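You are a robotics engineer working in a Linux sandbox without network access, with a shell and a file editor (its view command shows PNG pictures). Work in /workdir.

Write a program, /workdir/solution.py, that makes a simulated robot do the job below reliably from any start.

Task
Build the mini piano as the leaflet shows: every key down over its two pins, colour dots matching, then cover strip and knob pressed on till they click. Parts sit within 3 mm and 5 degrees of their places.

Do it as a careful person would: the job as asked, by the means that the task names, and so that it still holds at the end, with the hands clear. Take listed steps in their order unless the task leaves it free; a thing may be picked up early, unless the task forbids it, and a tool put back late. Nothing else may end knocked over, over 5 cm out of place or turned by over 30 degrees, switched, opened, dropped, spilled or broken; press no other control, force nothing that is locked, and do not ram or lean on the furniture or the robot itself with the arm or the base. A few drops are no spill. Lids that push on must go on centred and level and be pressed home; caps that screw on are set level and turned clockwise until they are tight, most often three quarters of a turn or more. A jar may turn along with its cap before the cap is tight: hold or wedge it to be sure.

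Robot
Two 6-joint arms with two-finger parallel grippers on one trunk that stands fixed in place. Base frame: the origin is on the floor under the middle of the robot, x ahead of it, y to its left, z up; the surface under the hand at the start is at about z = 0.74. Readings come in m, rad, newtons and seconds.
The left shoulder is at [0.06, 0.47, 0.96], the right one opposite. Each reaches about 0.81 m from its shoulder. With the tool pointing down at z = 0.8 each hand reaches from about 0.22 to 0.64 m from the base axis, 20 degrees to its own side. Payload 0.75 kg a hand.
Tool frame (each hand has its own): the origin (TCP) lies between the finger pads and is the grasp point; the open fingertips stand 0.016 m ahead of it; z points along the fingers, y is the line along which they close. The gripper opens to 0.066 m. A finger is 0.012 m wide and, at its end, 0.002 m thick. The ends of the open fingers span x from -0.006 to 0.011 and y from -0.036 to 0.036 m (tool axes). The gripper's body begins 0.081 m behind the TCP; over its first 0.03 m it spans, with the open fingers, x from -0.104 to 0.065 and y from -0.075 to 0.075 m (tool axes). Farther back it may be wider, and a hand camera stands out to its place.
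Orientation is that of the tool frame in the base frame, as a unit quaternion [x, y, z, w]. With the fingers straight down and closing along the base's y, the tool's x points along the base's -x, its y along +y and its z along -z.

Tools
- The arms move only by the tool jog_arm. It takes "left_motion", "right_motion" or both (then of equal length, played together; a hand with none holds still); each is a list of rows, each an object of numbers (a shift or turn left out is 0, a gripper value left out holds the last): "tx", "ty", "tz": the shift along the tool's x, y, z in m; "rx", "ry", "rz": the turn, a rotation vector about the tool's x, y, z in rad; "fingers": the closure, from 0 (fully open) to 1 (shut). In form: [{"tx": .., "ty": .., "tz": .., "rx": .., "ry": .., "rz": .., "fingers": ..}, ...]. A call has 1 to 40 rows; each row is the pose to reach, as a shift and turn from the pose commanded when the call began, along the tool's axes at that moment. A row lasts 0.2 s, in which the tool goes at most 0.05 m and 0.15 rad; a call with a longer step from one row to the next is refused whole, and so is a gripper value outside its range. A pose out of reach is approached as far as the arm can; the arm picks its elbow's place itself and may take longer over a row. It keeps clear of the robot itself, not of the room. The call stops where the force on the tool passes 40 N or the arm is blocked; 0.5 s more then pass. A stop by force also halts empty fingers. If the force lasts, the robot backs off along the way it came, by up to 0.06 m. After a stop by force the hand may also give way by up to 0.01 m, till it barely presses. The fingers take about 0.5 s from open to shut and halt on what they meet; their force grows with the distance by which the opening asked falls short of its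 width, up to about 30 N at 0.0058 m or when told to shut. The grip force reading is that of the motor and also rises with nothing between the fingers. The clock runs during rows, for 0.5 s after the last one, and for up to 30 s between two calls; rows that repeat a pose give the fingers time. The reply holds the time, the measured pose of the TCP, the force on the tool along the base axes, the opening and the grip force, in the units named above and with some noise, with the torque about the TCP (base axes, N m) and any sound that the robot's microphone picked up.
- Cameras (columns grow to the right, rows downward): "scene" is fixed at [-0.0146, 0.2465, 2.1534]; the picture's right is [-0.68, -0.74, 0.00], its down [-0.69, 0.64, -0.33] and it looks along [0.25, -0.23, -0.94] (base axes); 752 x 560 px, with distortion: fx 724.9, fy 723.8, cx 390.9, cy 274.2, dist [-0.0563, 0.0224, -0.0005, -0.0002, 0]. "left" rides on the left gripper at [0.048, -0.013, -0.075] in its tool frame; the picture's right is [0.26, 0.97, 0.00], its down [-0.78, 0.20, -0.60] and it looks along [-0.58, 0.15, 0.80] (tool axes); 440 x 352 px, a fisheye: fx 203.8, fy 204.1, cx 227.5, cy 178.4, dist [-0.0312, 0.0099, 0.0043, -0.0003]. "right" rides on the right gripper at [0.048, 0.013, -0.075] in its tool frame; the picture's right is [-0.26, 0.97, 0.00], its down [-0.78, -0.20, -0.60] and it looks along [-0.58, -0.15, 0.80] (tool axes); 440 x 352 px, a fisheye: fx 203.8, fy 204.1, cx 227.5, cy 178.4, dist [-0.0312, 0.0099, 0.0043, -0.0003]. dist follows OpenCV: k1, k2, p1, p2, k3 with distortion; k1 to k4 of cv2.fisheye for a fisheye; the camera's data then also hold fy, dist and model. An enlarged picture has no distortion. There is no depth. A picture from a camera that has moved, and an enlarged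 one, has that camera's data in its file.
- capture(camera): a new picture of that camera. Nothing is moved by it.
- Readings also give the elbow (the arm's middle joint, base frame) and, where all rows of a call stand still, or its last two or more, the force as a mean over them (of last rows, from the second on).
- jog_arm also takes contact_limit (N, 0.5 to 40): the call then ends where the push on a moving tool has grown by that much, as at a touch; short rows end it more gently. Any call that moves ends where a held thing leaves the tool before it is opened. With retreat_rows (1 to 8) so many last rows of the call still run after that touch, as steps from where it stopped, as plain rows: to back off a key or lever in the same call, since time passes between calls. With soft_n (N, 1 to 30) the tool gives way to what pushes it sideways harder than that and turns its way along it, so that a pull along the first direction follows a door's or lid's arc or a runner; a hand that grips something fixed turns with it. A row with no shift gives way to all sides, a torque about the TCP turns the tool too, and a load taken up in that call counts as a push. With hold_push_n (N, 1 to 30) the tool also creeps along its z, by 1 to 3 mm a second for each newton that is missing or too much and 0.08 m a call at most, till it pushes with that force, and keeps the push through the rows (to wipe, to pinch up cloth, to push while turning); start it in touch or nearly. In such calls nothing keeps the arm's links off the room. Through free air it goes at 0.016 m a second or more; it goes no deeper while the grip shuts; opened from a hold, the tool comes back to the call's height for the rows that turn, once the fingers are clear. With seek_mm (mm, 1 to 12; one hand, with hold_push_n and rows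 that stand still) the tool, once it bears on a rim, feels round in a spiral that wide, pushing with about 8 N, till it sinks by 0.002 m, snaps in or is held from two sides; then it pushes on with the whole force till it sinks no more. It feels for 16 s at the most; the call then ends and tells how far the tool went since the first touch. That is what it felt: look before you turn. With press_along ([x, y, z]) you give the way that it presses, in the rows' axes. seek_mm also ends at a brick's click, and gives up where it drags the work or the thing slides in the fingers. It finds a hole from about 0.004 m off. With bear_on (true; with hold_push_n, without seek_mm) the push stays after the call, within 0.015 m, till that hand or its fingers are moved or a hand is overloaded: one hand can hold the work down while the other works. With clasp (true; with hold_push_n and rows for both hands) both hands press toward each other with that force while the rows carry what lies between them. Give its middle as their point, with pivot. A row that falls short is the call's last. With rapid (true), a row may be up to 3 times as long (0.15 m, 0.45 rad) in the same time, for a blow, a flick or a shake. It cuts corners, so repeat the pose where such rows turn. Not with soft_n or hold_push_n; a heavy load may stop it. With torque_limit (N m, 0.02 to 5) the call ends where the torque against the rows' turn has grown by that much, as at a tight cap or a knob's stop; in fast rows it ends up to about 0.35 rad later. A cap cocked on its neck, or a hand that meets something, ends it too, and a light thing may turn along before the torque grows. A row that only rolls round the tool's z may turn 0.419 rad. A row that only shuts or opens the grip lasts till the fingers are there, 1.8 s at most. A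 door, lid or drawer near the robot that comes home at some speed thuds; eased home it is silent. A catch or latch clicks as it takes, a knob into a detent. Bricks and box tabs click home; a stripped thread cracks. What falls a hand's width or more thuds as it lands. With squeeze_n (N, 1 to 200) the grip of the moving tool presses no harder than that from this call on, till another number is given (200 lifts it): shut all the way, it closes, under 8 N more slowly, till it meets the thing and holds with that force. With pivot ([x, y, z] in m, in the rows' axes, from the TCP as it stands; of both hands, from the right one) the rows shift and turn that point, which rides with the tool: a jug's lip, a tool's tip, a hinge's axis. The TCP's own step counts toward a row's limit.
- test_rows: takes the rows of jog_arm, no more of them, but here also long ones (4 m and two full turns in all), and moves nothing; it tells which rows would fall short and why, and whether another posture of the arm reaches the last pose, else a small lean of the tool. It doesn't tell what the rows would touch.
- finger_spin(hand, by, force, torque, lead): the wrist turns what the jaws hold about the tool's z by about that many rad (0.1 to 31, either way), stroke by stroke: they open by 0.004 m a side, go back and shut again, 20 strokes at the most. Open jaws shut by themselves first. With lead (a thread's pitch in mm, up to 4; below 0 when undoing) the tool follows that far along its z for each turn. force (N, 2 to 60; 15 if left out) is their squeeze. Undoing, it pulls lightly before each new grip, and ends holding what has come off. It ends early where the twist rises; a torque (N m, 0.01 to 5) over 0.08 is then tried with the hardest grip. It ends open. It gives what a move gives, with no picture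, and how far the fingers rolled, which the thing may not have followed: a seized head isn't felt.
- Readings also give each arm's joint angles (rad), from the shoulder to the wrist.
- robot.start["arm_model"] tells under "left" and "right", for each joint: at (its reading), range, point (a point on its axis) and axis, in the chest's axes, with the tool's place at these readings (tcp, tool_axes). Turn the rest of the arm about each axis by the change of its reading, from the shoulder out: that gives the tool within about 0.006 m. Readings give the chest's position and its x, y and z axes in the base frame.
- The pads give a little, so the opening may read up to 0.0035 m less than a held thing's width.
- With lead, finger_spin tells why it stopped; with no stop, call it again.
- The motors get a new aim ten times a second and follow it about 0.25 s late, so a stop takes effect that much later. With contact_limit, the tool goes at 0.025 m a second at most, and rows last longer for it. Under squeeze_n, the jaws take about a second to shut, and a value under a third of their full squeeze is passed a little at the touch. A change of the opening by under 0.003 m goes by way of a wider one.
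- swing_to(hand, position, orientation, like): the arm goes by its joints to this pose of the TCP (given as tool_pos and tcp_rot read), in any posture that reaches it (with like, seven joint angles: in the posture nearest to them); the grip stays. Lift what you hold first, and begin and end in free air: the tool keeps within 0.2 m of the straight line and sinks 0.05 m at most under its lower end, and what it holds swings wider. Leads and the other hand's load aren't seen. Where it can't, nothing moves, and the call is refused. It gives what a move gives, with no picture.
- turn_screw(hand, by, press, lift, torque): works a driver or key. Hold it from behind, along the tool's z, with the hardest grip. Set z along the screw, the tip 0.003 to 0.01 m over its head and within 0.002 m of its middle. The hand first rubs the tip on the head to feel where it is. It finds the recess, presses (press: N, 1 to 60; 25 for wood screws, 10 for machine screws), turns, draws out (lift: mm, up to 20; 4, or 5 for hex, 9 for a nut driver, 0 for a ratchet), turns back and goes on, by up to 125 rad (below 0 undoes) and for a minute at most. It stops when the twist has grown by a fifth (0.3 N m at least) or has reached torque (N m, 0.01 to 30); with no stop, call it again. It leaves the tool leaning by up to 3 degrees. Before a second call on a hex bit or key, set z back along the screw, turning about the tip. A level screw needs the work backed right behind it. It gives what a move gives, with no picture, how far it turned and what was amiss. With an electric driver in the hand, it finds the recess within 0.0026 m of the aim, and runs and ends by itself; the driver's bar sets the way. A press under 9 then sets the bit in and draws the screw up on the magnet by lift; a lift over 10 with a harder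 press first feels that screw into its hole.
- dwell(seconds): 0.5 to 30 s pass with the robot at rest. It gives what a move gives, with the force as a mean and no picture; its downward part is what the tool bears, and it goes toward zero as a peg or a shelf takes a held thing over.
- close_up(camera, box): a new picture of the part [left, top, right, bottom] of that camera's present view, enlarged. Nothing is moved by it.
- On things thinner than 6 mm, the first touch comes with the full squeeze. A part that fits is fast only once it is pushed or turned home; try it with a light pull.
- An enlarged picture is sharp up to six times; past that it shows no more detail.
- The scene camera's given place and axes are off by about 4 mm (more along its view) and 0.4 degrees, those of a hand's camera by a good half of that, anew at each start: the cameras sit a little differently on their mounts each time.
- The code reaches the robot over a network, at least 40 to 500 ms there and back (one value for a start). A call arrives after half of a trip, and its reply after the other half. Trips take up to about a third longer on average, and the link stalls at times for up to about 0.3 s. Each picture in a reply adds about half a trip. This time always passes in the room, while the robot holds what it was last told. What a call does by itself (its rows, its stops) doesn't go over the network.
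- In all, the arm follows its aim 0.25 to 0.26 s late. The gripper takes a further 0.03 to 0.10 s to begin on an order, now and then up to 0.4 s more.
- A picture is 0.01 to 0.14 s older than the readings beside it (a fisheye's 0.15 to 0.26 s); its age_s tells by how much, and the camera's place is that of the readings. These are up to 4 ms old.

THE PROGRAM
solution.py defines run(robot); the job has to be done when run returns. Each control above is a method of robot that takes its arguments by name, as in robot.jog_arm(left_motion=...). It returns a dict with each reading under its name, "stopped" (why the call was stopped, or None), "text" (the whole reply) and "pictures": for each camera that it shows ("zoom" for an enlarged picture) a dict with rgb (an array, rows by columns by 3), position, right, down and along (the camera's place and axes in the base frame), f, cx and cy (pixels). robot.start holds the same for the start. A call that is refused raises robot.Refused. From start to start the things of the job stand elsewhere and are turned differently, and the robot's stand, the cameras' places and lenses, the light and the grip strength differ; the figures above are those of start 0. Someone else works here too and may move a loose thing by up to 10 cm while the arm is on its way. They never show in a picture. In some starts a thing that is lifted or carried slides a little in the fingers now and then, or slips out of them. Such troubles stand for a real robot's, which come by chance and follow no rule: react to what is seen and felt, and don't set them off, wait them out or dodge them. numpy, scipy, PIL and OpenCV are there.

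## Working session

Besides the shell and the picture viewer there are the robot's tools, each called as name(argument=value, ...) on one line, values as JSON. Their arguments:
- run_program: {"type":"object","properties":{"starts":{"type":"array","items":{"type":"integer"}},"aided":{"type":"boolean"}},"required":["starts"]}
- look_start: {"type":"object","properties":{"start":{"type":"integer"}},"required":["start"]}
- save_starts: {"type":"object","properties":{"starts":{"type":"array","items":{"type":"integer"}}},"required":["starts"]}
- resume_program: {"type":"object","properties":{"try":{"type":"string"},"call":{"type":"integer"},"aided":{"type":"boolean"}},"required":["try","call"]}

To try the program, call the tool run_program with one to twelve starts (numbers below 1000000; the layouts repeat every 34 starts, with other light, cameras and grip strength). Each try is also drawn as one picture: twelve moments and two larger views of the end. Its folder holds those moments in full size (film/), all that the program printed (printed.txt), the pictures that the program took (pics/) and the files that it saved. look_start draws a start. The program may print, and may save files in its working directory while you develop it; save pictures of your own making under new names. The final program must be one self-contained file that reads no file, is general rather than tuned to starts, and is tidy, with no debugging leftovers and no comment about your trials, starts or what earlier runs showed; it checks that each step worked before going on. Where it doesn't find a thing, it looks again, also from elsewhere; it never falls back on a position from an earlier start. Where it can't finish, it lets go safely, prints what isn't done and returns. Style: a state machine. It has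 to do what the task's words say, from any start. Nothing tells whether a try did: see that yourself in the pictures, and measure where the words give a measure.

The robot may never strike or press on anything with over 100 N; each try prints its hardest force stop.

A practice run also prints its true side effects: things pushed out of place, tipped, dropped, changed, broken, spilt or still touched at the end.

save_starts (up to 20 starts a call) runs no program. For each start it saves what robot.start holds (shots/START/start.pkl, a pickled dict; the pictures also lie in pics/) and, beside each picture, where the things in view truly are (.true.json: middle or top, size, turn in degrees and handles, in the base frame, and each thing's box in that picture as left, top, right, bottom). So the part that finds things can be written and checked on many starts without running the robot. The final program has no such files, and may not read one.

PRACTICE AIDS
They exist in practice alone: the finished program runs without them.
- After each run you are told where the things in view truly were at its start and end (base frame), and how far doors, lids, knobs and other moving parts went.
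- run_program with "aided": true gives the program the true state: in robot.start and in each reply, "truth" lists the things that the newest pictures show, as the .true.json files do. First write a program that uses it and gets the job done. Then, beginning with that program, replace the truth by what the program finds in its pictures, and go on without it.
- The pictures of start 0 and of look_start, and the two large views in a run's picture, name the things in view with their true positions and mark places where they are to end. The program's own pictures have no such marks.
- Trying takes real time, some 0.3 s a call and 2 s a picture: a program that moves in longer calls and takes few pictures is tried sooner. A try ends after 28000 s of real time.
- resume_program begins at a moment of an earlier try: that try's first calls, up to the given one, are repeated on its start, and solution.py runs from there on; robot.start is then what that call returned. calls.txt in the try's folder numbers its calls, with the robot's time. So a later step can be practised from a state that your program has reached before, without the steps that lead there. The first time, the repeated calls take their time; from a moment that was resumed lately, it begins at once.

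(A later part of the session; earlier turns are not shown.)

```bash
cd /workdir; sed -n 961,1430p solution.py
```

```text
    def read(self, reply):
        self.reply = reply
        self.q = np.array(reply[self.side + '_joint angles'])[JOINTS] * self.signs
        self.opening = reply[self.side + '_grip_width']

    def tip(self, q=None, errors=None):
        q = self.q if q is None else q
        errors = self.errors if errors is None else errors
        return shift(*errors[6:]) @ self.shoulder @ forward(q + errors[:6]) @ TCP_TO_TIP

    def camera(self):
        return self.tip() @ self.mount

    def solve(self, T):
        base = shift(*self.errors[6:]) @ self.shoulder
        return wrap(backward(inverse(base) @ T @ inverse(TCP_TO_TIP)) - self.errors[:6])

    def allows(self, q, reserve=0.0):
        """Whether postures keep off the joints' ends, the straight elbow and the straight wrist."""
        margin = reserve * np.array([0.03, 0.015, 0.06, 0.03, 0.04, 0.06])
        low = np.maximum(self.limits[:, 0] + 0.01, [-1.6, -9, 0.36, -1.7, 0.2, -9])
        high = np.minimum(self.limits[:, 1] - 0.01, [1.6, 9, 2.8, 1.7, 9, 9])
        return np.all((q > low + margin) & (q < high - margin), -1)

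    def look(self):
        return View(self.robot.capture(camera=self.side)['pictures'][self.side])

    def finger_solids(self):
        return finger_shape(self.opening).solids_at(inverse(self.mount))

    def link_solids(self):
        """Solids that hold the whole arm."""
        upper = about(2, self.q[0]) @ about(1, self.q[1])
        elbow, tip = upper @ UPPER_ARM, inverse(self.shoulder) @ self.tip()
        wrist, cube = apply(tip, (0, 0, -0.21)), grid(*[(-0.055, 0.055)] * 3)
        shape = Shape()
        for a, b in ((-0.12 * UP, 0 * UP), (0 * UP, elbow), (elbow, wrist)):
            shape.solid(np.r_[a + cube, b + cube] / MM)
        shape.solid(apply(tip, hand_points(FULL_OPENING) * 1.1) / MM)
        return shape.solids_at(self.shoulder)

    def find_fingertips(self, views):
        """Corrects the camera's place on the hand. The dark fingers stand out in the brightest of many views."""
        blend = View({**views[0].picture, 'rgb': np.max([view.rgb for view in views], 0)})
        fit = search(blend, fingertip_shape(self.opening), inverse(self.mount), (0.005, 0.005, 0.007, 0, 0, 0),
                     [0.004] * 3 + [0.002] * 3, reaches=(3, 2, 2))
        if fit.share > 0.7:
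            self.mount = inverse(fit.T)
        return fit.share > 0.7

    def calibrate(self, q, fit, true_pose, slack):
        """Corrects `errors` by a fit, made in posture q, of something whose pose is known to within `slack`."""
        noise = np.linalg.inv(fit.information + np.eye(6)) + np.diag(slack) ** 2
        miss = lambda errors: twist_between(true_pose, self.tip(q, errors) @ self.mount @ fit.T)
        errors = self.errors
        for _ in range(3):
            J = np.stack([miss(errors + step) - miss(errors - step) for step in np.eye(9) * 1e-4], 1) / 2e-4
            gain = self.doubt @ J.T @ np.linalg.inv(J @ self.doubt @ J.T + noise)
            errors = self.errors - gain @ (miss(errors) + J @ (self.errors - errors))
        self.errors, self.doubt = errors, self.doubt - gain @ J @ self.doubt

    def send(self, commands, opening=None, **options):
        """Plays joint commands, one a row."""
        commands = [row for a, b in zip([self.command, *commands], commands) for row in rows_between(a, b)]
        for first in range(0, len(commands), 40):
            some, origin = commands[first:first + 40], forward(self.command)
            rows = [dict(zip(ROW_NAMES, twist_between(origin, T).tolist())) for T in forward(some)]
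            if opening is not None:
                rows[0]['fingers'] = float(np.clip(1 - opening / FULL_OPENING, 0, 1))
            self.read(self.robot.jog_arm(**{self.side + '_motion': rows}, **options))
            self.command = np.array(some[-1])
            self.clicked |= 'snap' in self.reply['text']
            short = 'short by' in self.reply['text']
            if short:
                self.refused.append(forward(commands[-1]))
            if short or self.reply['stopped']:
                self.command, self.command_known = self.q.copy(), False
                raise Trouble('the %s arm was stopped: %s' % (self.side, self.reply['stopped'] or 'out of reach'))

    def set_fingers(self, opening, **options):
        self.send([self.command], opening, **options)

    def settle_command(self):
        """An absolute order, in free air, after which the commanded pose is known."""
        q = self.q - joint_play(self.q)[0]
        T = self.shoulder @ forward(q)
        self.read(self.robot.swing_to(hand=self.side, position=T[:3, 3].tolist(),
                                      orientation=Rotation.from_matrix(T[:3, :3]).as_quat().tolist(),
                                      like=np.insert(q * self.signs, 2, 0).tolist()))
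        self.command, self.command_known = q, not self.reply['stopped']

    def move_joints(self, goal, pace=0.04, exact=True, free=True, insist=False, opening=None):
        """Moves with each joint's command led by its sag and dead band, and ends inside the band.

        In `free` air, or past the goal, what it misses the goal by is learnt for the next moves.
        To `insist` is to lead a joint further by what it has just stalled short.
        """
        if free and not self.command_known:
            self.settle_command()
        path = route(self.q, goal, pace)
        ways = np.sign(np.gradient(path, axis=0)).astype(int) * (np.ptp(path, axis=0) > 0.8e-3)
        lead = insist * self.stall * (np.sign(self.stall) == ways[-1]) * np.exp(-np.abs(goal - self.q) / 0.06)
        joints, commands = np.arange(6), []
        for q, way in zip(path, ways):
            sag, band = joint_play(q)
            commands.append(q - sag + way * band - self.extra_lag[way, joints] + lead)
        if exact:
            commands += [commands[-1]] * 2 + [goal - sag - self.extra_lag[0]]
        self.send(commands, opening)
        short = (goal - self.q) * way
        stall = way * np.clip(np.abs(lead) + np.maximum(0.35 * short, short - 2.5e-3), 0, MOST_STALL)
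        self.stall = np.where(way == 0, self.stall, stall)
        wanted, missed = ((forward(a) - forward(b))[:3, 3] for a, b in ((goal, path[0]), (self.q, goal)))
        if exact and free and np.linalg.norm(missed) > MOST_MISS:
            raise Trouble('the %s arm does not get to where it is sent' % self.side)
        if exact and (free or wanted @ missed > 0):
            miss = (self.q - goal - lead) * (np.abs(goal - path[0]) > 3e-3) * np.abs(way)
            lag, overshoot = np.clip(miss, -8e-3, 8e-3), way * np.clip(way * miss - 5e-3, 0, 0.012)
            self.extra_lag += 0.15 * lag
            self.extra_lag[way, joints] += 0.2 * lag + 0.4 * overshoot

    def posture(self, T):
        q = self.solve(T)
        if not self.allows(q):
            raise Trouble('a pose is out of the %s arm\'s reach' % self.side)
        return q

    def move(self, T, **how):
        self.move_joints(self.posture(T), **how)

    def trim(self, T, points, **how):
        """Brings points of the hand to where T has them by few joints, as each that moves adds scatter."""
        goal = self.posture(T)
        place = lambda tip: np.r_[(apply(tip, points) * (1, 1, 0.4)).ravel() / np.sqrt(len(points)),
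                                  0.025 * twist_between(T, tip)[3:]]
        J = np.stack([place(self.tip(goal + step)) - place(T) for step in np.eye(6) * 1e-4], 1) / 1e-4
        choices = []
        for moving in grid(*[(False, True)] * 6):
            off = (self.q - goal) * ~moving
            off[moving] = -np.linalg.pinv(J[:, moving]) @ J @ off
            choices.append((np.sum((J @ off) ** 2) + np.sum((J * JOINT_SCATTER * moving) ** 2) / 2, off))
        q = goal + min(choices, key=lambda choice: choice[0])[1]
        self.move_joints(q if self.allows(q) else goal, **how)

    def raised(self, q, height):
        """A posture that much higher, drawn in toward the shoulder as far as that takes."""
        T = self.tip(q)
        inward = unit((self.shoulder[:3, 3] - T[:3, 3]) * (1, 1, 0))
        for back in (0, 0.15, 0.4, 1):
            higher = self.solve(shift(*(UP + back * inward) * height) @ T)
            if self.allows(higher) and np.abs(higher - q).max() < 1:
                return higher
        return q - (0, height / 0.45, 0, 0, 0, 0)


# ---------------------------------------------------------------- the table and what is in the way

FRAME_MIDDLE = np.array([-56.5, 15.0, 20.0]) * MM
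FRAME_BLOCKS = ([(-137, 24, -112, 142, 0, 6), (-137, 24, 95, 142, 0, 46), (-137, 24, -112, -95, 0, 46),
                 (-137, -125, -96, 96, 0, 26), (15, 24, -96, 96, 0, 36)]
                + [(x - 9, x + 9, -96, 96, 0, 20) for x in (0, -65, -103)]
                + [(x - 2, x + 2, -90, 90, 0, top) for x, top in ((0, 42), (-65, 30), (-103, 30))]
                + [(x - 3, x + 3, y - 3, y + 3, 0, 57) for x, y in STUDS + [SHAFT]])
BASE_PLATE_X, BASE_PLATE_HEIGHT = 0.178, 0.07
FINGER_POINTS = np.array([(x * (5 + 0.33 * up), side * (0.01 + out * (2 + 0.48 * up)), -up)
                          for up in (0, 8, 18, 32, 45, 56, 66) for x in (-1, 0, 1)
                          for side in (-1, 1) for out in (0, 1) if out or up < 40]) * MM
CAMERA_OUTLINE = [(65, -110), (64, -85), (47, -85), (-43, -93), (-60, -100), (-76, -102), (-92, -103), (-109, -105),
                  (-117, -121), (-124, -137), (-82, -166)]
BODY_POINTS = np.array([(x, y, -86) for x in (-28, 2, 33) for y in np.linspace(-79, 79, 9) if x != 2 or abs(y) > 60]
                       + [(x, y, z) for x, z in CAMERA_OUTLINE for y in (-30, -10, 10, 30)]
                       + rectangle(-50, 50, -50, 50, -200)) * MM


def hand_points(opening):
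    """Points on the outside of the hand, from between its fingertips."""
    return np.r_[FINGER_POINTS + np.sign(FINGER_POINTS) * (0, opening / 2, 0), BODY_POINTS]


def spread_out(T, points):
    """The x, y and z of many points at many poses."""
    rows = np.moveaxis(T[..., :3, :], -2, 0)
    flat = rows.reshape(-1, 4).astype(np.float32) @ np.c_[points, np.ones(len(points))].T.astype(np.float32)
    return flat.reshape(rows.shape[:-1] + (len(points),))


def cells(x, y):
    return tuple(np.clip((value - float(corner)) / CELL + 0.5, 0, size - 1).astype(np.int32)
                 for value, corner, size in zip((x, y), MAP_CORNER, MAP_SIZE))


def footprint(corners):
    mask = np.zeros(MAP_SIZE, np.uint8)
    cv2.fillConvexPoly(mask, cv2.convexHull(np.stack(cells(*corners.T[:2])[::-1], -1)), 1)
    return mask > 0


def disc(width):
    return cv2.getStructuringElement(cv2.MORPH_ELLIPSE, (round(width / CELL) | 1,) * 2)


def grown(image, by):
    return cv2.dilate(image.astype(np.float32), disc(2 * by))


def clearance(heights, T, points):
    """How far the lowest of the points, at each pose, stays over a map of heights."""
    batches = (spread_out(some, points) for some in np.array_split(T.reshape(-1, 4, 4), len(T) // 4000 + 1))
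    return np.concatenate([(z - heights[cells(x, y)]).min(-1) for x, y, z in batches]) - TABLE_Z


class Bench:
    """What is known of the table: the frame, the parts, what else stands up, and where it is bare.

    All beyond `right_end`, the least y at which the table is known to go on, is taken for wall.
    `first_sight` is a picture of the empty frame, with the frame's pose in that camera.
    """

    def __init__(self):
        self.parts = make_parts()
        self.frame, self.empty_frame, self.first_sight = None, frame_shape(), None
        self.fixed = np.where(MAP_XY[..., 0] < BASE_PLATE_X - 5 * MM, BASE_PLATE_HEIGHT, 0.0)
        self.seen, self.bare = np.zeros(MAP_SIZE, bool), np.zeros(MAP_SIZE, bool)
        self.false_spots = []
        self.right_end = -0.58

    def frame_corners(self):
        return apply(self.frame, np.array(sum(box(*FRAME_BLOCKS[0]), [])) * MM)

    def piano(self):
        """The frame's shape with the parts fitted so far."""
        shape = self.empty_frame
        for part in self.parts:
            if part.placed:
                shape = shape.join(part.shape, part.seat, 0.3)
        return shape

    def crowded_side(self, part):
        """For a white key with just one white neighbour, the sign of y on that side; else zero."""
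        keys = [key for key in self.parts if isinstance(key, WhiteKey)]
        return sum(part.index - key.index for key in keys
                   if part in keys and key.placed and abs(part.index - key.index) == 1)

    def is_false(self, spot):
        return any(np.hypot(*(point - spot)[:2]) < 0.02 for point in self.false_spots)

    def missing(self):
        return [part for part in self.parts if not part.placed]

    def unfound(self):
        return [part for part in self.missing() if part.pose is None]

    def due(self):
        """The parts of the leaflet's next step."""
        return [part for part in self.missing() if part.step == self.missing()[0].step]

    def bare_without(self, part):
        """The bare table once a part, and its shadow, are gone."""
        return self.bare | (grown(footprint(apply(part.pose, part.corners)), 0.015) > 0) & (self.fixed == 0)

    def without(self, part):
        bench = copy(self)
        bench.parts, bench.bare = [other for other in self.parts if other is not part], self.bare_without(part)
        return bench

    def heights(self, without=None, frame=True, margin=2.5 * MM):
        things = [apply(part.pose, part.corners) for part in self.missing()
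                  if part is not without and part.pose is not None]
        if frame and self.frame is not None:
            things += [apply(self.frame, np.array(sum(box(*block), [])) * MM) for block in FRAME_BLOCKS]
            things += [apply(self.frame @ part.seat, part.corners) for part in self.parts if part.placed]
        heights = np.where(MAP_XY[..., 1] < self.right_end, 1.0, self.fixed)
        for corners in things:
            np.maximum(heights, corners[:, 2].max() - TABLE_Z, out=heights, where=footprint(corners))
        return grown(heights, margin)


# ---------------------------------------------------------------- choosing arms, grips and spots

HOVER, DEEPEST_GRIP = 0.06, 0.035
RELAY_COST, DETOUR_COST = 3.0, 7.0
MOST_HANDLINGS = 12
HAND_BALLS = np.array([(x, side * y, z, radius) for side in (1, -1) for x, y, z, radius
                       in ((-90, 10, -130, 47), (-10, 40, -105, 54), (25, 20, -110, 55))]) * MM


def base_gaps(arm, q, points):
    """How far points of the hand stay off the robot's base plate, as the robot itself reckons."""
    x, _, z = spread_out(arm.shoulder @ forward(q) @ TCP_TO_TIP, points)
    return np.hypot(np.maximum(0, x - BASE_PLATE_X), np.maximum(0, z - TABLE_Z - BASE_PLATE_HEIGHT))


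def from_above(T, top):
    """Whether the fingers point well down, and end near the top of the part."""
    return (T[..., 2, 2] < -0.5) & (top - T[..., 2, 3] < DEEPEST_GRIP)


def strain(arm, T, able=True):
    """How awkward it is for an arm to come down to poses; infinite where it cannot."""
    cost = np.full(T.shape[:-2], np.inf)
    wrist = T[..., :3, 3] - T[..., :3, 2] * (WRIST_TO_TCP + TCP_TO_TIP[2, 3])
    near = np.linalg.norm(wrist - arm.shoulder[:3, 3], axis=-1) < 0.63
    near &= able
    low, high = arm.solve(T[near]), arm.solve(shift(z=HOVER) @ T[near])
    able = arm.allows(low, 1) & arm.allows(high, 1)
    near[near], low, high = able, low[able], high[able]
    over = lambda value, easy, span: np.maximum(0, (value - easy) / span) ** 2
    some = over(-high[:, 2], -0.95, 0.4) + over(-low[:, 4], -0.55, 0.3) + over(np.abs(low[:, 5]), 2.75, 0.25)
    close = T[near][:, 0, 3] < BASE_PLATE_X + 0.2
    room = (base_gaps(arm, low[close], HAND_BALLS[:, :3]) - HAND_BALLS[:, 3]).min(-1)
    able = (room > -8 * MM) & (base_gaps(arm, low[close], hand_points(FULL_OPENING)).min(-1) > 1 * MM)
    some[close] += np.where(able, over(-room, -4 * MM, 5 * MM), np.inf)
    for refused in arm.refused:
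        some += 5 * likeness(forward(low), refused, 0.15, 0.05)
    cost[near] = some
    return cost


def grip_costs(arm, part, where, grips, heights):
    """For each of the part's poses and each grip: the least cost over its symmetries, and the tip's pose."""
    T = where[..., None, None, :, :] @ (part.turns_at(where) @ grips['tip'][:, None])
    cost = strain(arm, T, from_above(T, part.top_at(where)[..., None, None])) + grips['cost'][:, None]
    for opening in np.unique(grips['opening']):
        able = np.isfinite(cost) & (grips['opening'] == opening)[:, None]
        room = clearance(heights, T[able], hand_points(opening))
        cost[able] += np.where(room > 1 * MM, np.maximum(0, 1 - room / (4 * MM)), np.inf)
    best = cost.argmin(-1)[..., None]
    return np.take_along_axis(cost, best, -1)[..., 0], np.take_along_axis(T, best[..., None, None], -3)[..., 0, :, :]


class Plan:
    """An arm brings a part from `source` to `goal`. The `way` is 'seat', 'relay' or 'drag'."""

    def __init__(self, cost, way, arm, part, grip, take, put):
        self.cost, self.way, self.arm, self.part = cost, way, arm, part
        self.grip, self.opening = grip['tip'].copy(), grip['opening']
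        self.source, self.goal = take @ inverse(self.grip), put @ inverse(self.grip)


def seat_costs(bench, arm, part, grips):
    cost, T = grip_costs(arm, part, bench.frame @ part.seat, grips, bench.heights(part, frame=False))
    poor_view = isinstance(part, BlackKey) & (grips['tip'][:, 0, 0] < 0)
    return 2 * cost - grips['cost'] + 0.7 * poor_view, T


def direct_plans(bench, arms, part):
    for arm in arms:
        take_cost, take = grip_costs(arm, part, part.pose, part.grips, bench.heights(part))
        put_cost, put = seat_costs(bench, arm, part, part.grips)
        best = np.argmin(take_cost + put_cost)
        yield Plan(take_cost[best] + put_cost[best], 'seat', arm, part, part.grips[best], take[best], put[best])


def spare_room(bench, part, spots):
    """How much bare table there is round the part at each of the poses."""
    free = bench.bare_without(part) & (bench.heights(part, margin=0) == 0)
    room = cv2.distanceTransform(free.astype(np.uint8), cv2.DIST_L2, 5) * CELL
    return room[cells(*spread_out(spots, part.spine)[:2])].min(-1) - part.width / 2


def onward_costs(bench, arms, part, spots):
    """The cost of getting the part from each of the spots to its seat."""
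    heights = bench.heights(part)
    return np.min([(grip_costs(arm, part, spots, part.grips, heights)[0]
                    + np.minimum(seat_costs(bench, arm, part, part.grips)[0], DETOUR_COST)).min(-1)
                   for arm in arms], 0)


class Relay:
    """Free spots on the table, off points to `avoid`, from which a part can go on for less than `most_cost`.

    It goes on from upright to its seat, or from another `rest` with one of the `next_grips`.
    """

    def __init__(self, bench, arms, part, most_cost=np.inf, avoid=(), rest=None, next_grips=None):
        self.part, self.heights = part, bench.heights(part)
        x, y = bench.frame[:2, 3]
        rest = part.rests[0] if rest is None else rest
        yaws = np.arange(24 // len(part.turns_at(rest))) * np.pi / 12
        spots = upright(*grid(np.arange(0.22, x + 0.17, 0.018), y + np.arange(-0.33, 0.45, 0.018), yaws).T) @ rest
        for point in avoid:
            spots = spots[np.linalg.norm(apply(spots, part.spine) - point, axis=-1).min(-1) > 0.075]
        room = spare_room(bench, part, spots)
        spots, room = spots[room > 9 * MM], room[room > 9 * MM]
        if next_grips is None:
            costs = onward_costs(bench, arms, part, spots)
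        else:
            costs = np.min([grip_costs(arm, part, spots, next_grips, self.heights)[0] for arm in arms], (0, -1))
        worthwhile = costs < most_cost
        self.spots, self.costs = spots[worthwhile], (costs + np.maximum(0, 2 - room / (10 * MM)))[worthwhile]

    def plans(self, arm, grips, take, take_cost):
        """The best plan, if any, for an arm that takes the part with one of the grips."""
        if len(grips) and len(self.spots):
            put_cost, put = grip_costs(arm, self.part, self.spots, grips, self.heights)
            way = np.linalg.norm(put[..., :3, 3] - take[:, :3, 3], axis=-1)
            cost = RELAY_COST + self.costs[:, None] + put_cost - grips['cost'] + take_cost + 2 * way
            spot, grip = np.unravel_index(cost.argmin(), cost.shape)
            yield Plan(cost[spot, grip], 'relay', arm, self.part, grips[grip], take[grip], put[spot, grip])


def relay_plans(arms, relay, grips):
    part = relay.part
    for arm in arms:
        cost, take = grip_costs(arm, part, part.pose, grips, relay.heights)
        kinds = (grips['tip'][:, 0, [0, 2, 3]] / (9, 0.4, 0.06) + (0.5, 0, 0)).round()
        order = np.argsort(cost)[:np.isfinite(cost).sum()]
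        few = order[np.sort(np.unique(kinds[order], axis=0, return_index=True)[1])[:12]]
        yield from relay.plans(arm, grips[few], take[few], cost[few])


def righting_plans(bench, arms, part):
    """Plans that turn a toppled part upright, or stand it on end, or move it to where that can be done."""
    suited = lambda grips, rest: grips[from_above(rest @ grips['tip'], part.top_at(rest))]
    stages = ((part.rests[0], part.turning_grips), (part.rests[-1], part.turning_grips),
              (part.rest_at(part.pose), part.spare_grips))
    next_grips = None
    for count, (rest, grips) in enumerate(stages, 1):
        grips = suited(grips, rest)
        if next_grips is None or len(next_grips := suited(next_grips, rest)):
            yield from relay_plans(arms, Relay(bench, arms, part, rest=rest, next_grips=next_grips), grips)
        next_grips = grips
        next_grips['cost'] += count * (RELAY_COST + 1)


def drag_plans(bench, arms, part):
    """Plans that slide a flat part, under the open fingertips, out of a place where it cannot be gripped."""
    y, yaw, lean = grid(np.array([-0.3, 0, 0.3]) * part.width, [-np.pi / 2, np.pi / 2], np.arange(-2, 3) / 4).T
    grips = np.zeros(len(y), GRIP)
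    grips['tip'] = hand_down(np.c_[0 * y, y, part.height + 5.2 * MM * np.abs(lean)], yaw, lean)
    grips['opening'], grips['cost'] = FULL_OPENING, np.abs(lean) + 30 * np.abs(y)
    moves = grid(np.arange(-0.08, 0.081, 0.004), np.arange(-0.2, 0.21, 0.025), [-0.16, -0.08, 0, 0.08, 0.16])
    path = upright(*np.moveaxis(np.r_[part.pose[:2, 3], yaw_of(part.pose)] + moves * [[[0.6]], [[1]]], -1, 0))
    free = (spare_room(bench, part, path) > [[0], [5 * MM]]).all(0)
    spots = path[1, free]
    onward = np.max([onward_costs(bench, arms, part, shift(x * MM) @ spots) for x in (-4, -2, 0, 2, 4)], 0)
    onward += np.linalg.norm(moves[free] * (10, 10, 3), axis=1)
    for arm in arms if free.any() else ():
        take_cost, take = grip_costs(arm, part, part.pose, grips, bench.heights(part))
        grip = take_cost.argmin()
        put = spots @ inverse(part.pose) @ take[grip]
        cost = RELAY_COST + 1 + take_cost[grip] + onward + strain(arm, put)
        yield Plan(cost.min(), 'drag', arm, part, grips[grip], take[grip], put[cost.argmin()])


def cheapest(plans):
    return min((plan for plan in plans if np.isfinite(plan.cost)), key=lambda plan: plan.cost, default=None)


def next_plan(bench, arms, parts):
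    """A plan for one of the parts; those that can go straight to their seats come first."""
    direct = [list(direct_plans(bench, arms, part)) for part in parts]
    for plan in filter(None, map(cheapest, direct)):
        if plan.cost < RELAY_COST + 1:
            return plan
    for part, plans in zip(parts, direct):
        if part.pose[2, 2] > 0.7:
            as_it_lies = onward_costs(bench, arms, part, part.pose[None])[0]
            plans += relay_plans(arms, Relay(bench, arms, part, as_it_lies - 1), part.spare_grips)
        elif len(part.turning_grips):
            plans += righting_plans(bench, arms, part)
        if isinstance(part, Cover):
            plans += drag_plans(bench, arms, part)
        if cheapest(plans):
            return cheapest(plans)
    return None


def clearing_plans(bench, arms, parts):
    """Plans that take another loose part out of the way, where that opens a way for one of the parts."""
```

```bash
cd /workdir; sed -n 1431,1830p solution.py
```

```text
    for other in bench.missing():
        if other.pose is not None and other.handlings < MOST_HANDLINGS:
            freed = next_plan(bench.without(other), arms, [part for part in parts if part is not other])
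            if freed is not None:
                avoid = np.r_[apply(freed.source, freed.part.spine), apply(freed.goal, freed.part.spine)]
                yield from relay_plans(arms, Relay(bench, arms, other, avoid=avoid), other.spare_grips)


# ---------------------------------------------------------------- taking stock of the table

FRAME_PATTERN = ([(-78, 78, 81, 126), (-78, 78, -126, -111), (72, 80, -110, 80)], [(-55, 30, -95, 65)],
                 [(-78, 78, 140, 150), (-78, 78, -150, -140), (94, 104, -120, 120)])
ON_TABLE = (0.01, 0.01, 0.001, 0.004, 0.004, 0.1)
NEAR_TABLE = (0.01, 0.01, 0.004, 0.008, 0.008, 0.1)
ON_PIANO = (0.01, 0.01, 0.002, 0.1, 0.1, 0.1)
OVER_PIANO, CLOSE_BY = (0.16, 0.16, 0, 0, 0, 0.2), (0.004, 0.004, 0, 0, 0, 0.06)
FLIP = pose(about(2, np.pi))


def large_patches(mask, area):
    count, labels, stats, _ = cv2.connectedComponentsWithStats(mask.astype(np.uint8))
    return [labels == i for i in range(1, count) if stats[i, cv2.CC_STAT_AREA] * CELL ** 2 > area]


class Survey:
    """Finds things in one picture. `enlarge`, if given, makes a closer picture of a box of it."""

    def __init__(self, bench, view, camera, covers, enlarge=None):
        self.bench, self.view, self.camera, self.covers, self.enlarge = bench, view, camera, covers, enlarge
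        self.top = TopView(view, camera, 15 * MM, covers)

    def closer(self, point):
        """The best picture to be had of a point, and that camera's pose."""
        if self.enlarge is None:
            return self.view, self.camera
        local = apply(inverse(self.camera), point)
        half = np.array([0.26, 0.195]) * self.view.f[0] / np.linalg.norm(local)
        middle = np.clip(self.view.pixels(local), half, self.view.size - 1 - half)
        view = self.enlarge(np.r_[middle - half, middle + half].round().astype(int).tolist())
        return view, view.T

    def measure(self, view, camera, shape, poses, span=12 * MM):
        """The share and the pose of the best fit near any of the poses."""
        covers = [planes @ inverse(self.camera) @ camera for planes in self.covers]
        spread = ON_TABLE if self.enlarge else NEAR_TABLE
        fit = best_of(search(view, shape, inverse(camera) @ T, swapped((span, span, 0, 0, 0, 0.1), 2, T[2, :3]),
                             swapped(spread, 2, T[2, :3]), covers) for T in poses)
        in_sight = len(seen_edges(view, shape, fit.T)[0])
        return fit.share * min(1, 1.8 * fit.count / (in_sight + 1)), camera @ fit.T

    def find_frame(self):
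        red = TopView(self.view, self.camera, 40 * MM, self.covers).red()
        for spot in islice(peaks(red, FRAME_PATTERN, np.arange(48) * np.pi / 24, 0.25, (100, 100)), 3):
            view, camera = self.closer(spot[:3, 3])
            share, T = self.measure(view, camera, self.bench.piano(), [spot @ shift(*-FRAME_MIDDLE[:2])], 0.015)
            if share > 0.5:
                self.bench.frame = level(T)
                self.bench.first_sight = self.bench.first_sight or (view, inverse(camera) @ T)
                return True
        return False

    def table(self):
        """The bare table round the frame."""
        bench = self.bench
        wide = cv2.morphologyEx((self.top.bare & (bench.fixed == 0)).astype(np.uint8), cv2.MORPH_OPEN, disc(0.015))
        patches = [patch for patch in large_patches(wide, 0.002) if MAP_XY[patch, 0].max() > bench.frame[0, 3] - 0.12]
        return np.any(patches + [footprint(bench.frame_corners())], 0)

    def map_surroundings(self):
        """Enters the walls to the right and behind, and the leaflets that lean back on the table."""
        top, bench = self.top, self.bench
        table = MAP_XY[self.table()]
        walls = (MAP_XY[..., 1] < table[:, 1].min()) | (MAP_XY[..., 0] > table[:, 0].max())
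        bench.fixed = np.maximum(bench.fixed, 1.0 * (walls & top.seen))
        bench.right_end = min(bench.right_end, table[:, 1].min() + 0.01)
        paper = ((top.light > 0.25) & (top.tint < 0.3) & top.seen & ~walls).astype(np.float32)
        for patch in large_patches(cv2.blur(paper, (24, 24)) > 0.42, 0.015):
            sheet = footprint(MAP_XY[patch])
            if not (sheet & footprint(bench.frame_corners())).any():
                behind = np.cumsum(sheet, 0) > 0
                bench.fixed = np.maximum(bench.fixed, np.minimum(0.26, 1.6 * CELL * np.cumsum(behind, 0)))

    def candidates(self, feature, pattern, yaws, least, apart, most):
        """Likely spots that lie in the open, and not where a part is already known to be."""
        bench = self.bench
        shut = (bench.fixed > BASE_PLATE_HEIGHT) | footprint(bench.frame_corners())
        shut |= np.linalg.norm(MAP_XY - bench.frame[:2, 3], axis=-1) > 0.65
        for part in bench.missing():
            if part.pose is not None:
                shut |= grown(footprint(apply(part.pose, part.corners)), 6 * MM) > 0
        border = grid(np.linspace(-1, 1, 9), (-1, 1), [0]) * (pattern[0][0][1], pattern[1][0][3], 0) * MM
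        spots = islice(peaks(feature * ~shut, pattern, yaws, least, apart), 4 * most + 4)
        return islice((spot for spot in spots if self.top.bare[cells(*spread_out(spot, border)[:2])].mean() > 0.35
                       and not bench.is_false(spot[:3, 3])), 2 * most + 2)

    def find_by_dots(self, wanted, looks):
        """Finds white keys, also such as turn up away from where they were thought to be."""
        keys, found = [part for part in self.bench.missing() if isinstance(part, WhiteKey)], []
        for spot in self.candidates(*looks, len(wanted)):
            view, camera = self.closer(spot[:3, 3])
            index, dot = read_dot(view, inverse(camera) @ spot)
            for key in [key for key in keys if key.index == index]:
                T = spot @ shift(*dot[:2]) @ (FLIP if dot[0] > 0 else SAME) @ place_mm(109, -head_offset(index), 0)
                found.append((*self.measure(view, camera, key.shape, [T], 6 * MM), key))
            if sum(share > 0.7 and key in wanted for share, _, key in found) >= len(wanted):
                break
        for share, T, key in sorted(found, key=lambda item: item[0]):
            if share > (0.55 if key in wanted else 0.8):
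                key.pose = key.settled(T)

    def find_alike(self, wanted, looks, least_share, lies, dark=False):
        """Gives the best places found to parts of one kind, from left to right.

        Each of the `lies` lists poses, about a spot, with much the same outline.
        A `dark` part is doubted among other things, whose shadows can pass for it.
        """
        part, found = wanted[0], []
        for spot in self.candidates(*looks, len(wanted)):
            view, camera = self.closer(spot[:3, 3])
            share, T = max((self.measure(view, camera, part.shape, spot @ poses) for poses in lies),
                           key=lambda item: item[0])
            shaded, alone = dark_and_plain(view, part.shape, inverse(camera) @ T) if dark else (True, True)
            found.append((share * shaded * (1 if alone else 0.85), T))
            if sum(share > 0.8 for share, _ in found) >= len(wanted):
                break
        best = []
        known = [other.pose for other in self.bench.missing() if other.step == part.step and other.pose is not None]
        for share, T in sorted(found, key=lambda item: -item[0]):
            gaps = [np.linalg.norm(apply(other, part.spine) - apply(T, part.middle), axis=1).min()
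                    for other in best + known]
            if share > least_share and min(gaps, default=1) > 0.02:
                best.append(T)
        for part, T in zip(wanted, sorted(best[:len(wanted)], key=lambda T: -T[1, 3])):
            part.pose = part.settled(T)

    def find_on_end(self, part):
        """Sees whether a part that was stood on end, which leaves no long outline to search for, still stands so."""
        if part.last_pose is not None and abs(part.last_pose[2, 0]) > 0.7:
            middle = apply(part.last_pose, part.middle)
            share, T = self.measure(*self.closer(middle), part.shape, [part.last_pose])
            if share > 0.55 and not self.bench.is_false(middle):
                part.pose = part.settled(T)

    def novelty(self, view, camera, frame):
        """A measure for outlines: the share that is borne out, but by no known part, nor by the empty frame."""
        bench, unknown = self.bench, np.ones(view.size[::-1], np.float32)
        known = [(part.shape, self.measure(view, camera, part.shape, [part.pose])[1])
                 for part in bench.missing() if part.pose is not None]
        for shape, T in known + [(bench.piano(), frame)]:
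            T = inverse(camera) @ T
            uv, normal = edge_pixels(view, T, *seen_edges(view, shape, T))
            strokes = uv[:, None] + normal[:, None, ::-1] * [(-6, 6), (6, -6)]
            cv2.polylines(unknown, list(strokes.round().astype(np.int32)), False, 0, 3)
        first_view, to_first = bench.first_sight[0], bench.first_sight[1] @ inverse(frame) @ camera

        def share(shape, T):
            seen = seen_edges(view, shape, T)
            new = borne_out(view, T, seen) & ~borne_out(first_view, to_first @ T, seen, 2)
            return np.mean(new * sample(unknown, view.pixels(apply(T, seen[1]))[None])[0])
        return share

    def poses_on_piano(self, part):
        """Likely poses of a part that lies on or against the frame."""
        middle, on_frame = self.bench.frame @ shift(*FRAME_MIDDLE), footprint(self.bench.frame_corners())
        for T in middle @ headings(part.rests[0:4:2] if isinstance(part, Knob) else part.rests[:4], 12):
            T, ranges = inverse(self.camera) @ T, swapped(OVER_PIANO, 2, T[2, :3])
            for guess in self.camera @ likely_poses(self.view, part.shape, T, ranges, (), part.middle):
                if (footprint(apply(guess, part.corners)) & on_frame).any():
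                    yield guess

    def find_on_piano(self, part):
        """Looks for a fallen part on the frame. There a black key can be told only on its seat."""
        bench, seat, most = self.bench, self.bench.frame @ part.seat, 0.48
        view, camera = self.closer(apply(bench.frame, FRAME_MIDDLE))
        in_sight, frame = self.measure(view, camera, bench.piano(), [bench.frame])
        if in_sight < 0.55:
            return
        novelty = self.novelty(view, camera, frame)
        for guess in [seat] if isinstance(part, BlackKey) else [seat, *self.poses_on_piano(part)]:
            near, spread = (swapped(ranges, 2, guess[2, :3]) for ranges in (CLOSE_BY, ON_PIANO))
            fit = search(view, part.shape, inverse(camera) @ guess, near, spread)
            share = novelty(part.shape, fit.T) if fit.share > most else 0
            if share > most and not bench.is_false(apply(camera @ fit.T, part.middle)):
                most, part.pose = share, camera @ fit.T
        if part.pose is not None and np.hypot(*apply(seat - part.pose, part.middle)[:2]) < 6 * MM:
            part.pose = seat

    def find_parts(self):
        """Looks for the parts whose places are not known. Those that have fallen may lie toppled."""
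        top, bench = self.top, self.bench
        if self.enlarge:
            bench.seen |= top.seen
            bench.bare[top.seen] = self.table()[top.seen]
        else:
            bench.bare |= self.table() & top.seen & ~bench.seen
        unfound = lambda kind: [part for part in bench.unfound() if isinstance(part, kind)]
        if keys := unfound(WhiteKey):
            self.find_by_dots(keys, top.white_bars())
        for key in [key for key in unfound(WhiteKey) if key.fallen]:
            self.find_alike([key], top.white_bars(), 0.65, key.lies())
        for cover in unfound(Cover):
            self.find_alike([cover], top.red_bars(), 0.5, [cover.rests])
        for knob in unfound(Knob):
            self.find_alike([knob], top.white_spots(), 0.7, knob.lies()[:1])
            if knob.fallen and knob.pose is None:
                self.find_alike([knob], top.dark_spots(), 0.78, knob.lies()[1:], dark=True)
        if keys := unfound(BlackKey):
            lies = keys[0].lies() if any(key.fallen for key in keys) else [headings(keys[0].rests[:1], 2)]
            self.find_alike(keys, top.dark_bars(), 0.65, lies, dark=True)
        for find in (self.find_on_end, self.find_on_piano) if self.enlarge else ():
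            for part in [part for part in bench.unfound() if part.fallen]:
                find(part)
        for part in bench.missing():
            if part.pose is not None:
                bench.right_end = min(bench.right_end, apply(part.pose, part.corners)[:, 1].min() - 0.07)


# ---------------------------------------------------------------- getting about

LOOK_RAY = np.array([-np.sin(0.26), 0, np.cos(0.26)])
TRAVEL_ROOM = 0.025


def travel(bench, arm, T, load=None, held=None, **how):
    """Takes the hand to T over whatever is on the table, with a part `load` at pose `held` in it."""
    start, goal, points = arm.q, arm.posture(T), hand_points(FULL_OPENING)
    if load is not None:
        points = np.r_[points, apply(held, load.corners), apply(held, (load.corners + load.middle * (1, 0, 0)) / 2)]
    heights = bench.heights(load, margin=0.012)
    room = lambda q: clearance(heights, arm.tip(q), points).min()
    needed = min(TRAVEL_ROOM, room(start), room(goal)) - 4 * MM
    up, down = arm.raised(start, 0.05), arm.raised(goal, 0.05)
    middle = (start + goal) / 2
    middle[1:5] = backward(hand_down((0.36, 0, -0.02), np.pi))[1:5]
    best, most = None, -np.inf
    for stops in ([], [up], [down], [up, down], [up, middle, down]):
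        postures = [start] + stops + [goal]
        least = min(room(route(a, b, 0.02)) for a, b in zip(postures, postures[1:]))
        if least > most:
            best, most = stops, least
        if least > needed:
            break
    for q in best:
        arm.move_joints(q, exact=False, opening=how.get('opening'))
    arm.move_joints(goal, **how)


def viewpoints(bench, arm, point, nearest):
    """Poses from which the hand's camera has a point in plain view, and a cost for each."""
    yaw, lean, distance = grid(np.arange(16) * np.pi / 8, [-0.7, -0.5, -0.3, -0.1, 0.1, 0.3, 0.5],
                               nearest + np.array([0, 0.04, 0.09, 0.15])).T
    T = hand_down((0, 0, 0), yaw, lean)
    T[:, :3, 3] = point - (T[:, :3, :3] @ (arm.mount[:3, 3] + distance[:, None] * LOOK_RAY)[..., None])[..., 0]
    q = arm.solve(T)
    able = arm.allows(q, 3) & (clearance(bench.heights(margin=0.035), T, hand_points(FULL_OPENING)) > 0.05)
    able &= T[:, 0, 3] > BASE_PLATE_X + 0.06
    steepness = -(T[:, :3, :3] @ LOOK_RAY)[:, 2]
    return T, np.where(able, 10 * (distance - nearest) + 3 * (1 - steepness), np.inf)


# ---------------------------------------------------------------- the job

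PARKING = {'left': (0.3, 0.48, 1.0), 'right': (0.3, -0.48, 1.0)}
ASIDE = (0.3, -0.2, 1.03)
SQUEEZE, FIRM_SQUEEZE = 20, 30
EMPTY_OPENING = 5 * MM
AT_REST = np.array([0.0015, 0.0015, 0.001, 0.005, 0.005, 0.012])
IN_HAND = np.array([0.0006, 0.0004, 0.0004, 0.004, 0.004, 0.005])
SLIDE = np.array([0.012, 0.001, 0.007, 0, 0.32, 0.04])
SEATED = np.array([0.0006, 0.0006, 0.0008, 0.01, 0.008, 0.006])
ASKEW = np.array([0.004, 0.004, 0.011, 0, 0.16, 0.04])
FALLEN = np.array([0.01, 0.01, 0.006, 0.35, 0.35, 0.08])
PIN_PLAY, SEAT_PLAY = 2.2 * MM, np.array([3, 3, 6]) * MM
LEAST_SHARE = 0.35
FRAME_SLACK = (0.001, 0.001, 0.001, 0.004, 0.004, 0.004)
PART_SLACK = (0.003, 0.003, 0.002, 0.03, 0.03, 0.03)
MOST_TROUBLES, MOST_SURVEYS, MOST_TRIMS = 30, 4, 24


def squared_up(held, grip):
    """How a part will sit once the fingers have shut on it, and by how much it may be turned from that.

    The pads centre it and turn it square, but a slanted grip may also jam as it is.
    """
    axis = grip[:3, 1].round()
    turn_to = lambda tip: np.cross(axis, tip[:3, 1] * np.sign(tip[:3, 1] @ axis))
    tip, slant = inverse(held), turn_to(grip) / 2
    middle = shift(*np.where(axis, grip[:3, 3], tip[:3, 3]))
    return held @ shift(*tip[:3, 3]) @ pose(turn_matrix(turn_to(tip) - slant)) @ inverse(middle), np.abs(slant)


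class Builder:
    """The state machine. Each state returns the next one; Trouble leads to `recover`."""

    def __init__(self, robot):
        self.robot, self.bench = robot, Bench()
        self.arms = [Arm(robot, 'right'), Arm(robot, 'left')]
        self.out = self.arms[::-1]
        self.arm = self.plan = self.part = None
        self.taken = self.gripped = self.held = self.part_here = self.frame_here = self.seat = None
        self.mapped, self.to_inspect = False, []
        self.troubles = self.vain_surveys = self.failed_to_put = 0

    def run(self):
        state, tries_to_finish = self.survey, 0
        while state is not None and tries_to_finish < 3:
            tries_to_finish += state == self.finish
            try:
                state = state()
            except Exception as trouble:
                print('Trouble in %s: %s' % (state.__name__, trouble))
                self.troubles += 1
                state = self.finish if tries_to_finish or self.troubles >= MOST_TROUBLES else self.recover
        undone = [part.name for part in self.bench.missing()]
        print('Not fitted: %s.' % ', '.join(undone) if undone else 'The piano is built.')

    # ---- helpers

    def park(self, but=None):
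        for arm in [arm for arm in self.out if arm is not but]:
            travel(self.bench, arm, hand_down(PARKING[arm.side], np.pi), exact=False, opening=FULL_OPENING)
            self.out.remove(arm)

    def go(self, arm, T, **how):
        """Takes one hand out over the table, with the other parked."""
        self.park(but=arm)
        self.arm, self.out = arm, [arm]
        if self.held is None:
            travel(self.bench, arm, T, opening=FULL_OPENING, **how)
        else:
            travel(self.bench, arm, T, self.part, self.held, **how)

    def scene_survey(self):
        view = View(self.robot.capture(camera='scene')['pictures']['scene'])
        enlarge = lambda box: View(self.robot.close_up(camera='scene', box=box)['pictures']['zoom'])
        covers = [planes @ view.T for arm in self.arms for planes in arm.link_solids()]
        return Survey(self.bench, view, view.T, covers, enlarge)

    def hand_survey(self, arm, view=None):
        return Survey(self.bench, view or arm.look(), arm.camera(), arm.finger_solids())

    def looks(self):
        """Surveys of the table from one place after another."""
        bench, right = self.bench, self.arms[0]
        self.park()
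        yield self.scene_survey()
        self.go(right, hand_down(ASIDE, np.pi), exact=False)
        yield self.scene_survey()
        if bench.frame is None:
            yield self.hand_survey(right)
            return
        points = bench.frame[:3, 3] + grid([-0.15, 0.07], [-0.4, -0.2, 0, 0.2, 0.4], [0])
        points += 0.05 * np.sin(np.array([2, 4, 0]) * self.vain_surveys)
        points[:, 0] = np.maximum(points[:, 0], BASE_PLATE_X + 0.09)
        seen = cv2.blur(bench.seen.astype(np.float32), (80, 80))[cells(*points.T[:2])]
        for point in points[np.lexsort((points[:, 1], (seen + 0.25).round()))]:
            arm = self.arms[int(point[1] > bench.frame[1, 3] + 0.1)]
            self.calibrate(arm)
            T, cost = viewpoints(bench, arm, point, 0.28)
            if np.isfinite(cost.min()):
                self.go(arm, T[np.argmin(cost + np.abs(wrap(yaw_of(T) - yaw_of(arm.tip()))) / 4)])
                yield self.hand_survey(arm)

    def calibrate(self, arm):
        """Finds the arm's fingertips and errors from four unlike views of the frame."""
        if arm.calibrated:
            return
        bench, views, fits = self.bench, [], []
        T, cost = viewpoints(bench, arm, apply(bench.frame, FRAME_MIDDLE), 0.21)
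        postures = np.nan_to_num(arm.solve(T))
        cost += np.abs(postures[:, 5]) / 4
        for _ in range(7):
            best = cost.argmin()
            self.go(arm, T[best])
            views.append(arm.look())
            guess = inverse(arm.camera()) @ bench.frame
            fit = search(views[-1], bench.piano(), guess, (0, 0, 0, 0.17, 0.17, 0.14), [0.02] * 3 + [0.1] * 3,
                         arm.finger_solids(), inverse(guess)[:3, 3], (8, 5, 3, 2, 2))
            if fit.share > 0.55:
                fits.append((arm.q, fit))
            if len(views) >= 4 and arm.find_fingertips(views) and len(fits) >= 4:
                break
            cost += 2.5 * np.exp(-(((postures - postures[best])[:, 3:] / (0.6, 0.8, 1.3)) ** 2).sum(1))
        if len(fits) < 2:
            bench.frame = None
            raise Trouble('the %s hand does not see the frame' % arm.side)
        for q, fit in fits:
            arm.calibrate(q, fit, bench.frame, FRAME_SLACK)
        arm.calibrated = True

    def sight(self, view, where, span):
        """Fits the part at rest, within `span` of a pose."""
        arm, to_camera = self.arm, inverse(self.arm.camera())
        covers = arm.finger_solids() + self.bench.empty_frame.solids_at(to_camera @ self.bench.frame)
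        ranges = span * swapped((1, 1, 0.4, 0, 0, 7 * (len(self.part.turns_at(where)) <= 2)), 2, where[2, :3])
        spread = swapped(AT_REST, 2, where[2, :3]) + ranges / 2
        return search(view, self.part.shape, to_camera @ where, ranges, spread, covers)

    def identify(self, view, where, span):
        """Like `sight`, but a part that has fallen may turn out to lie there another way round."""
```

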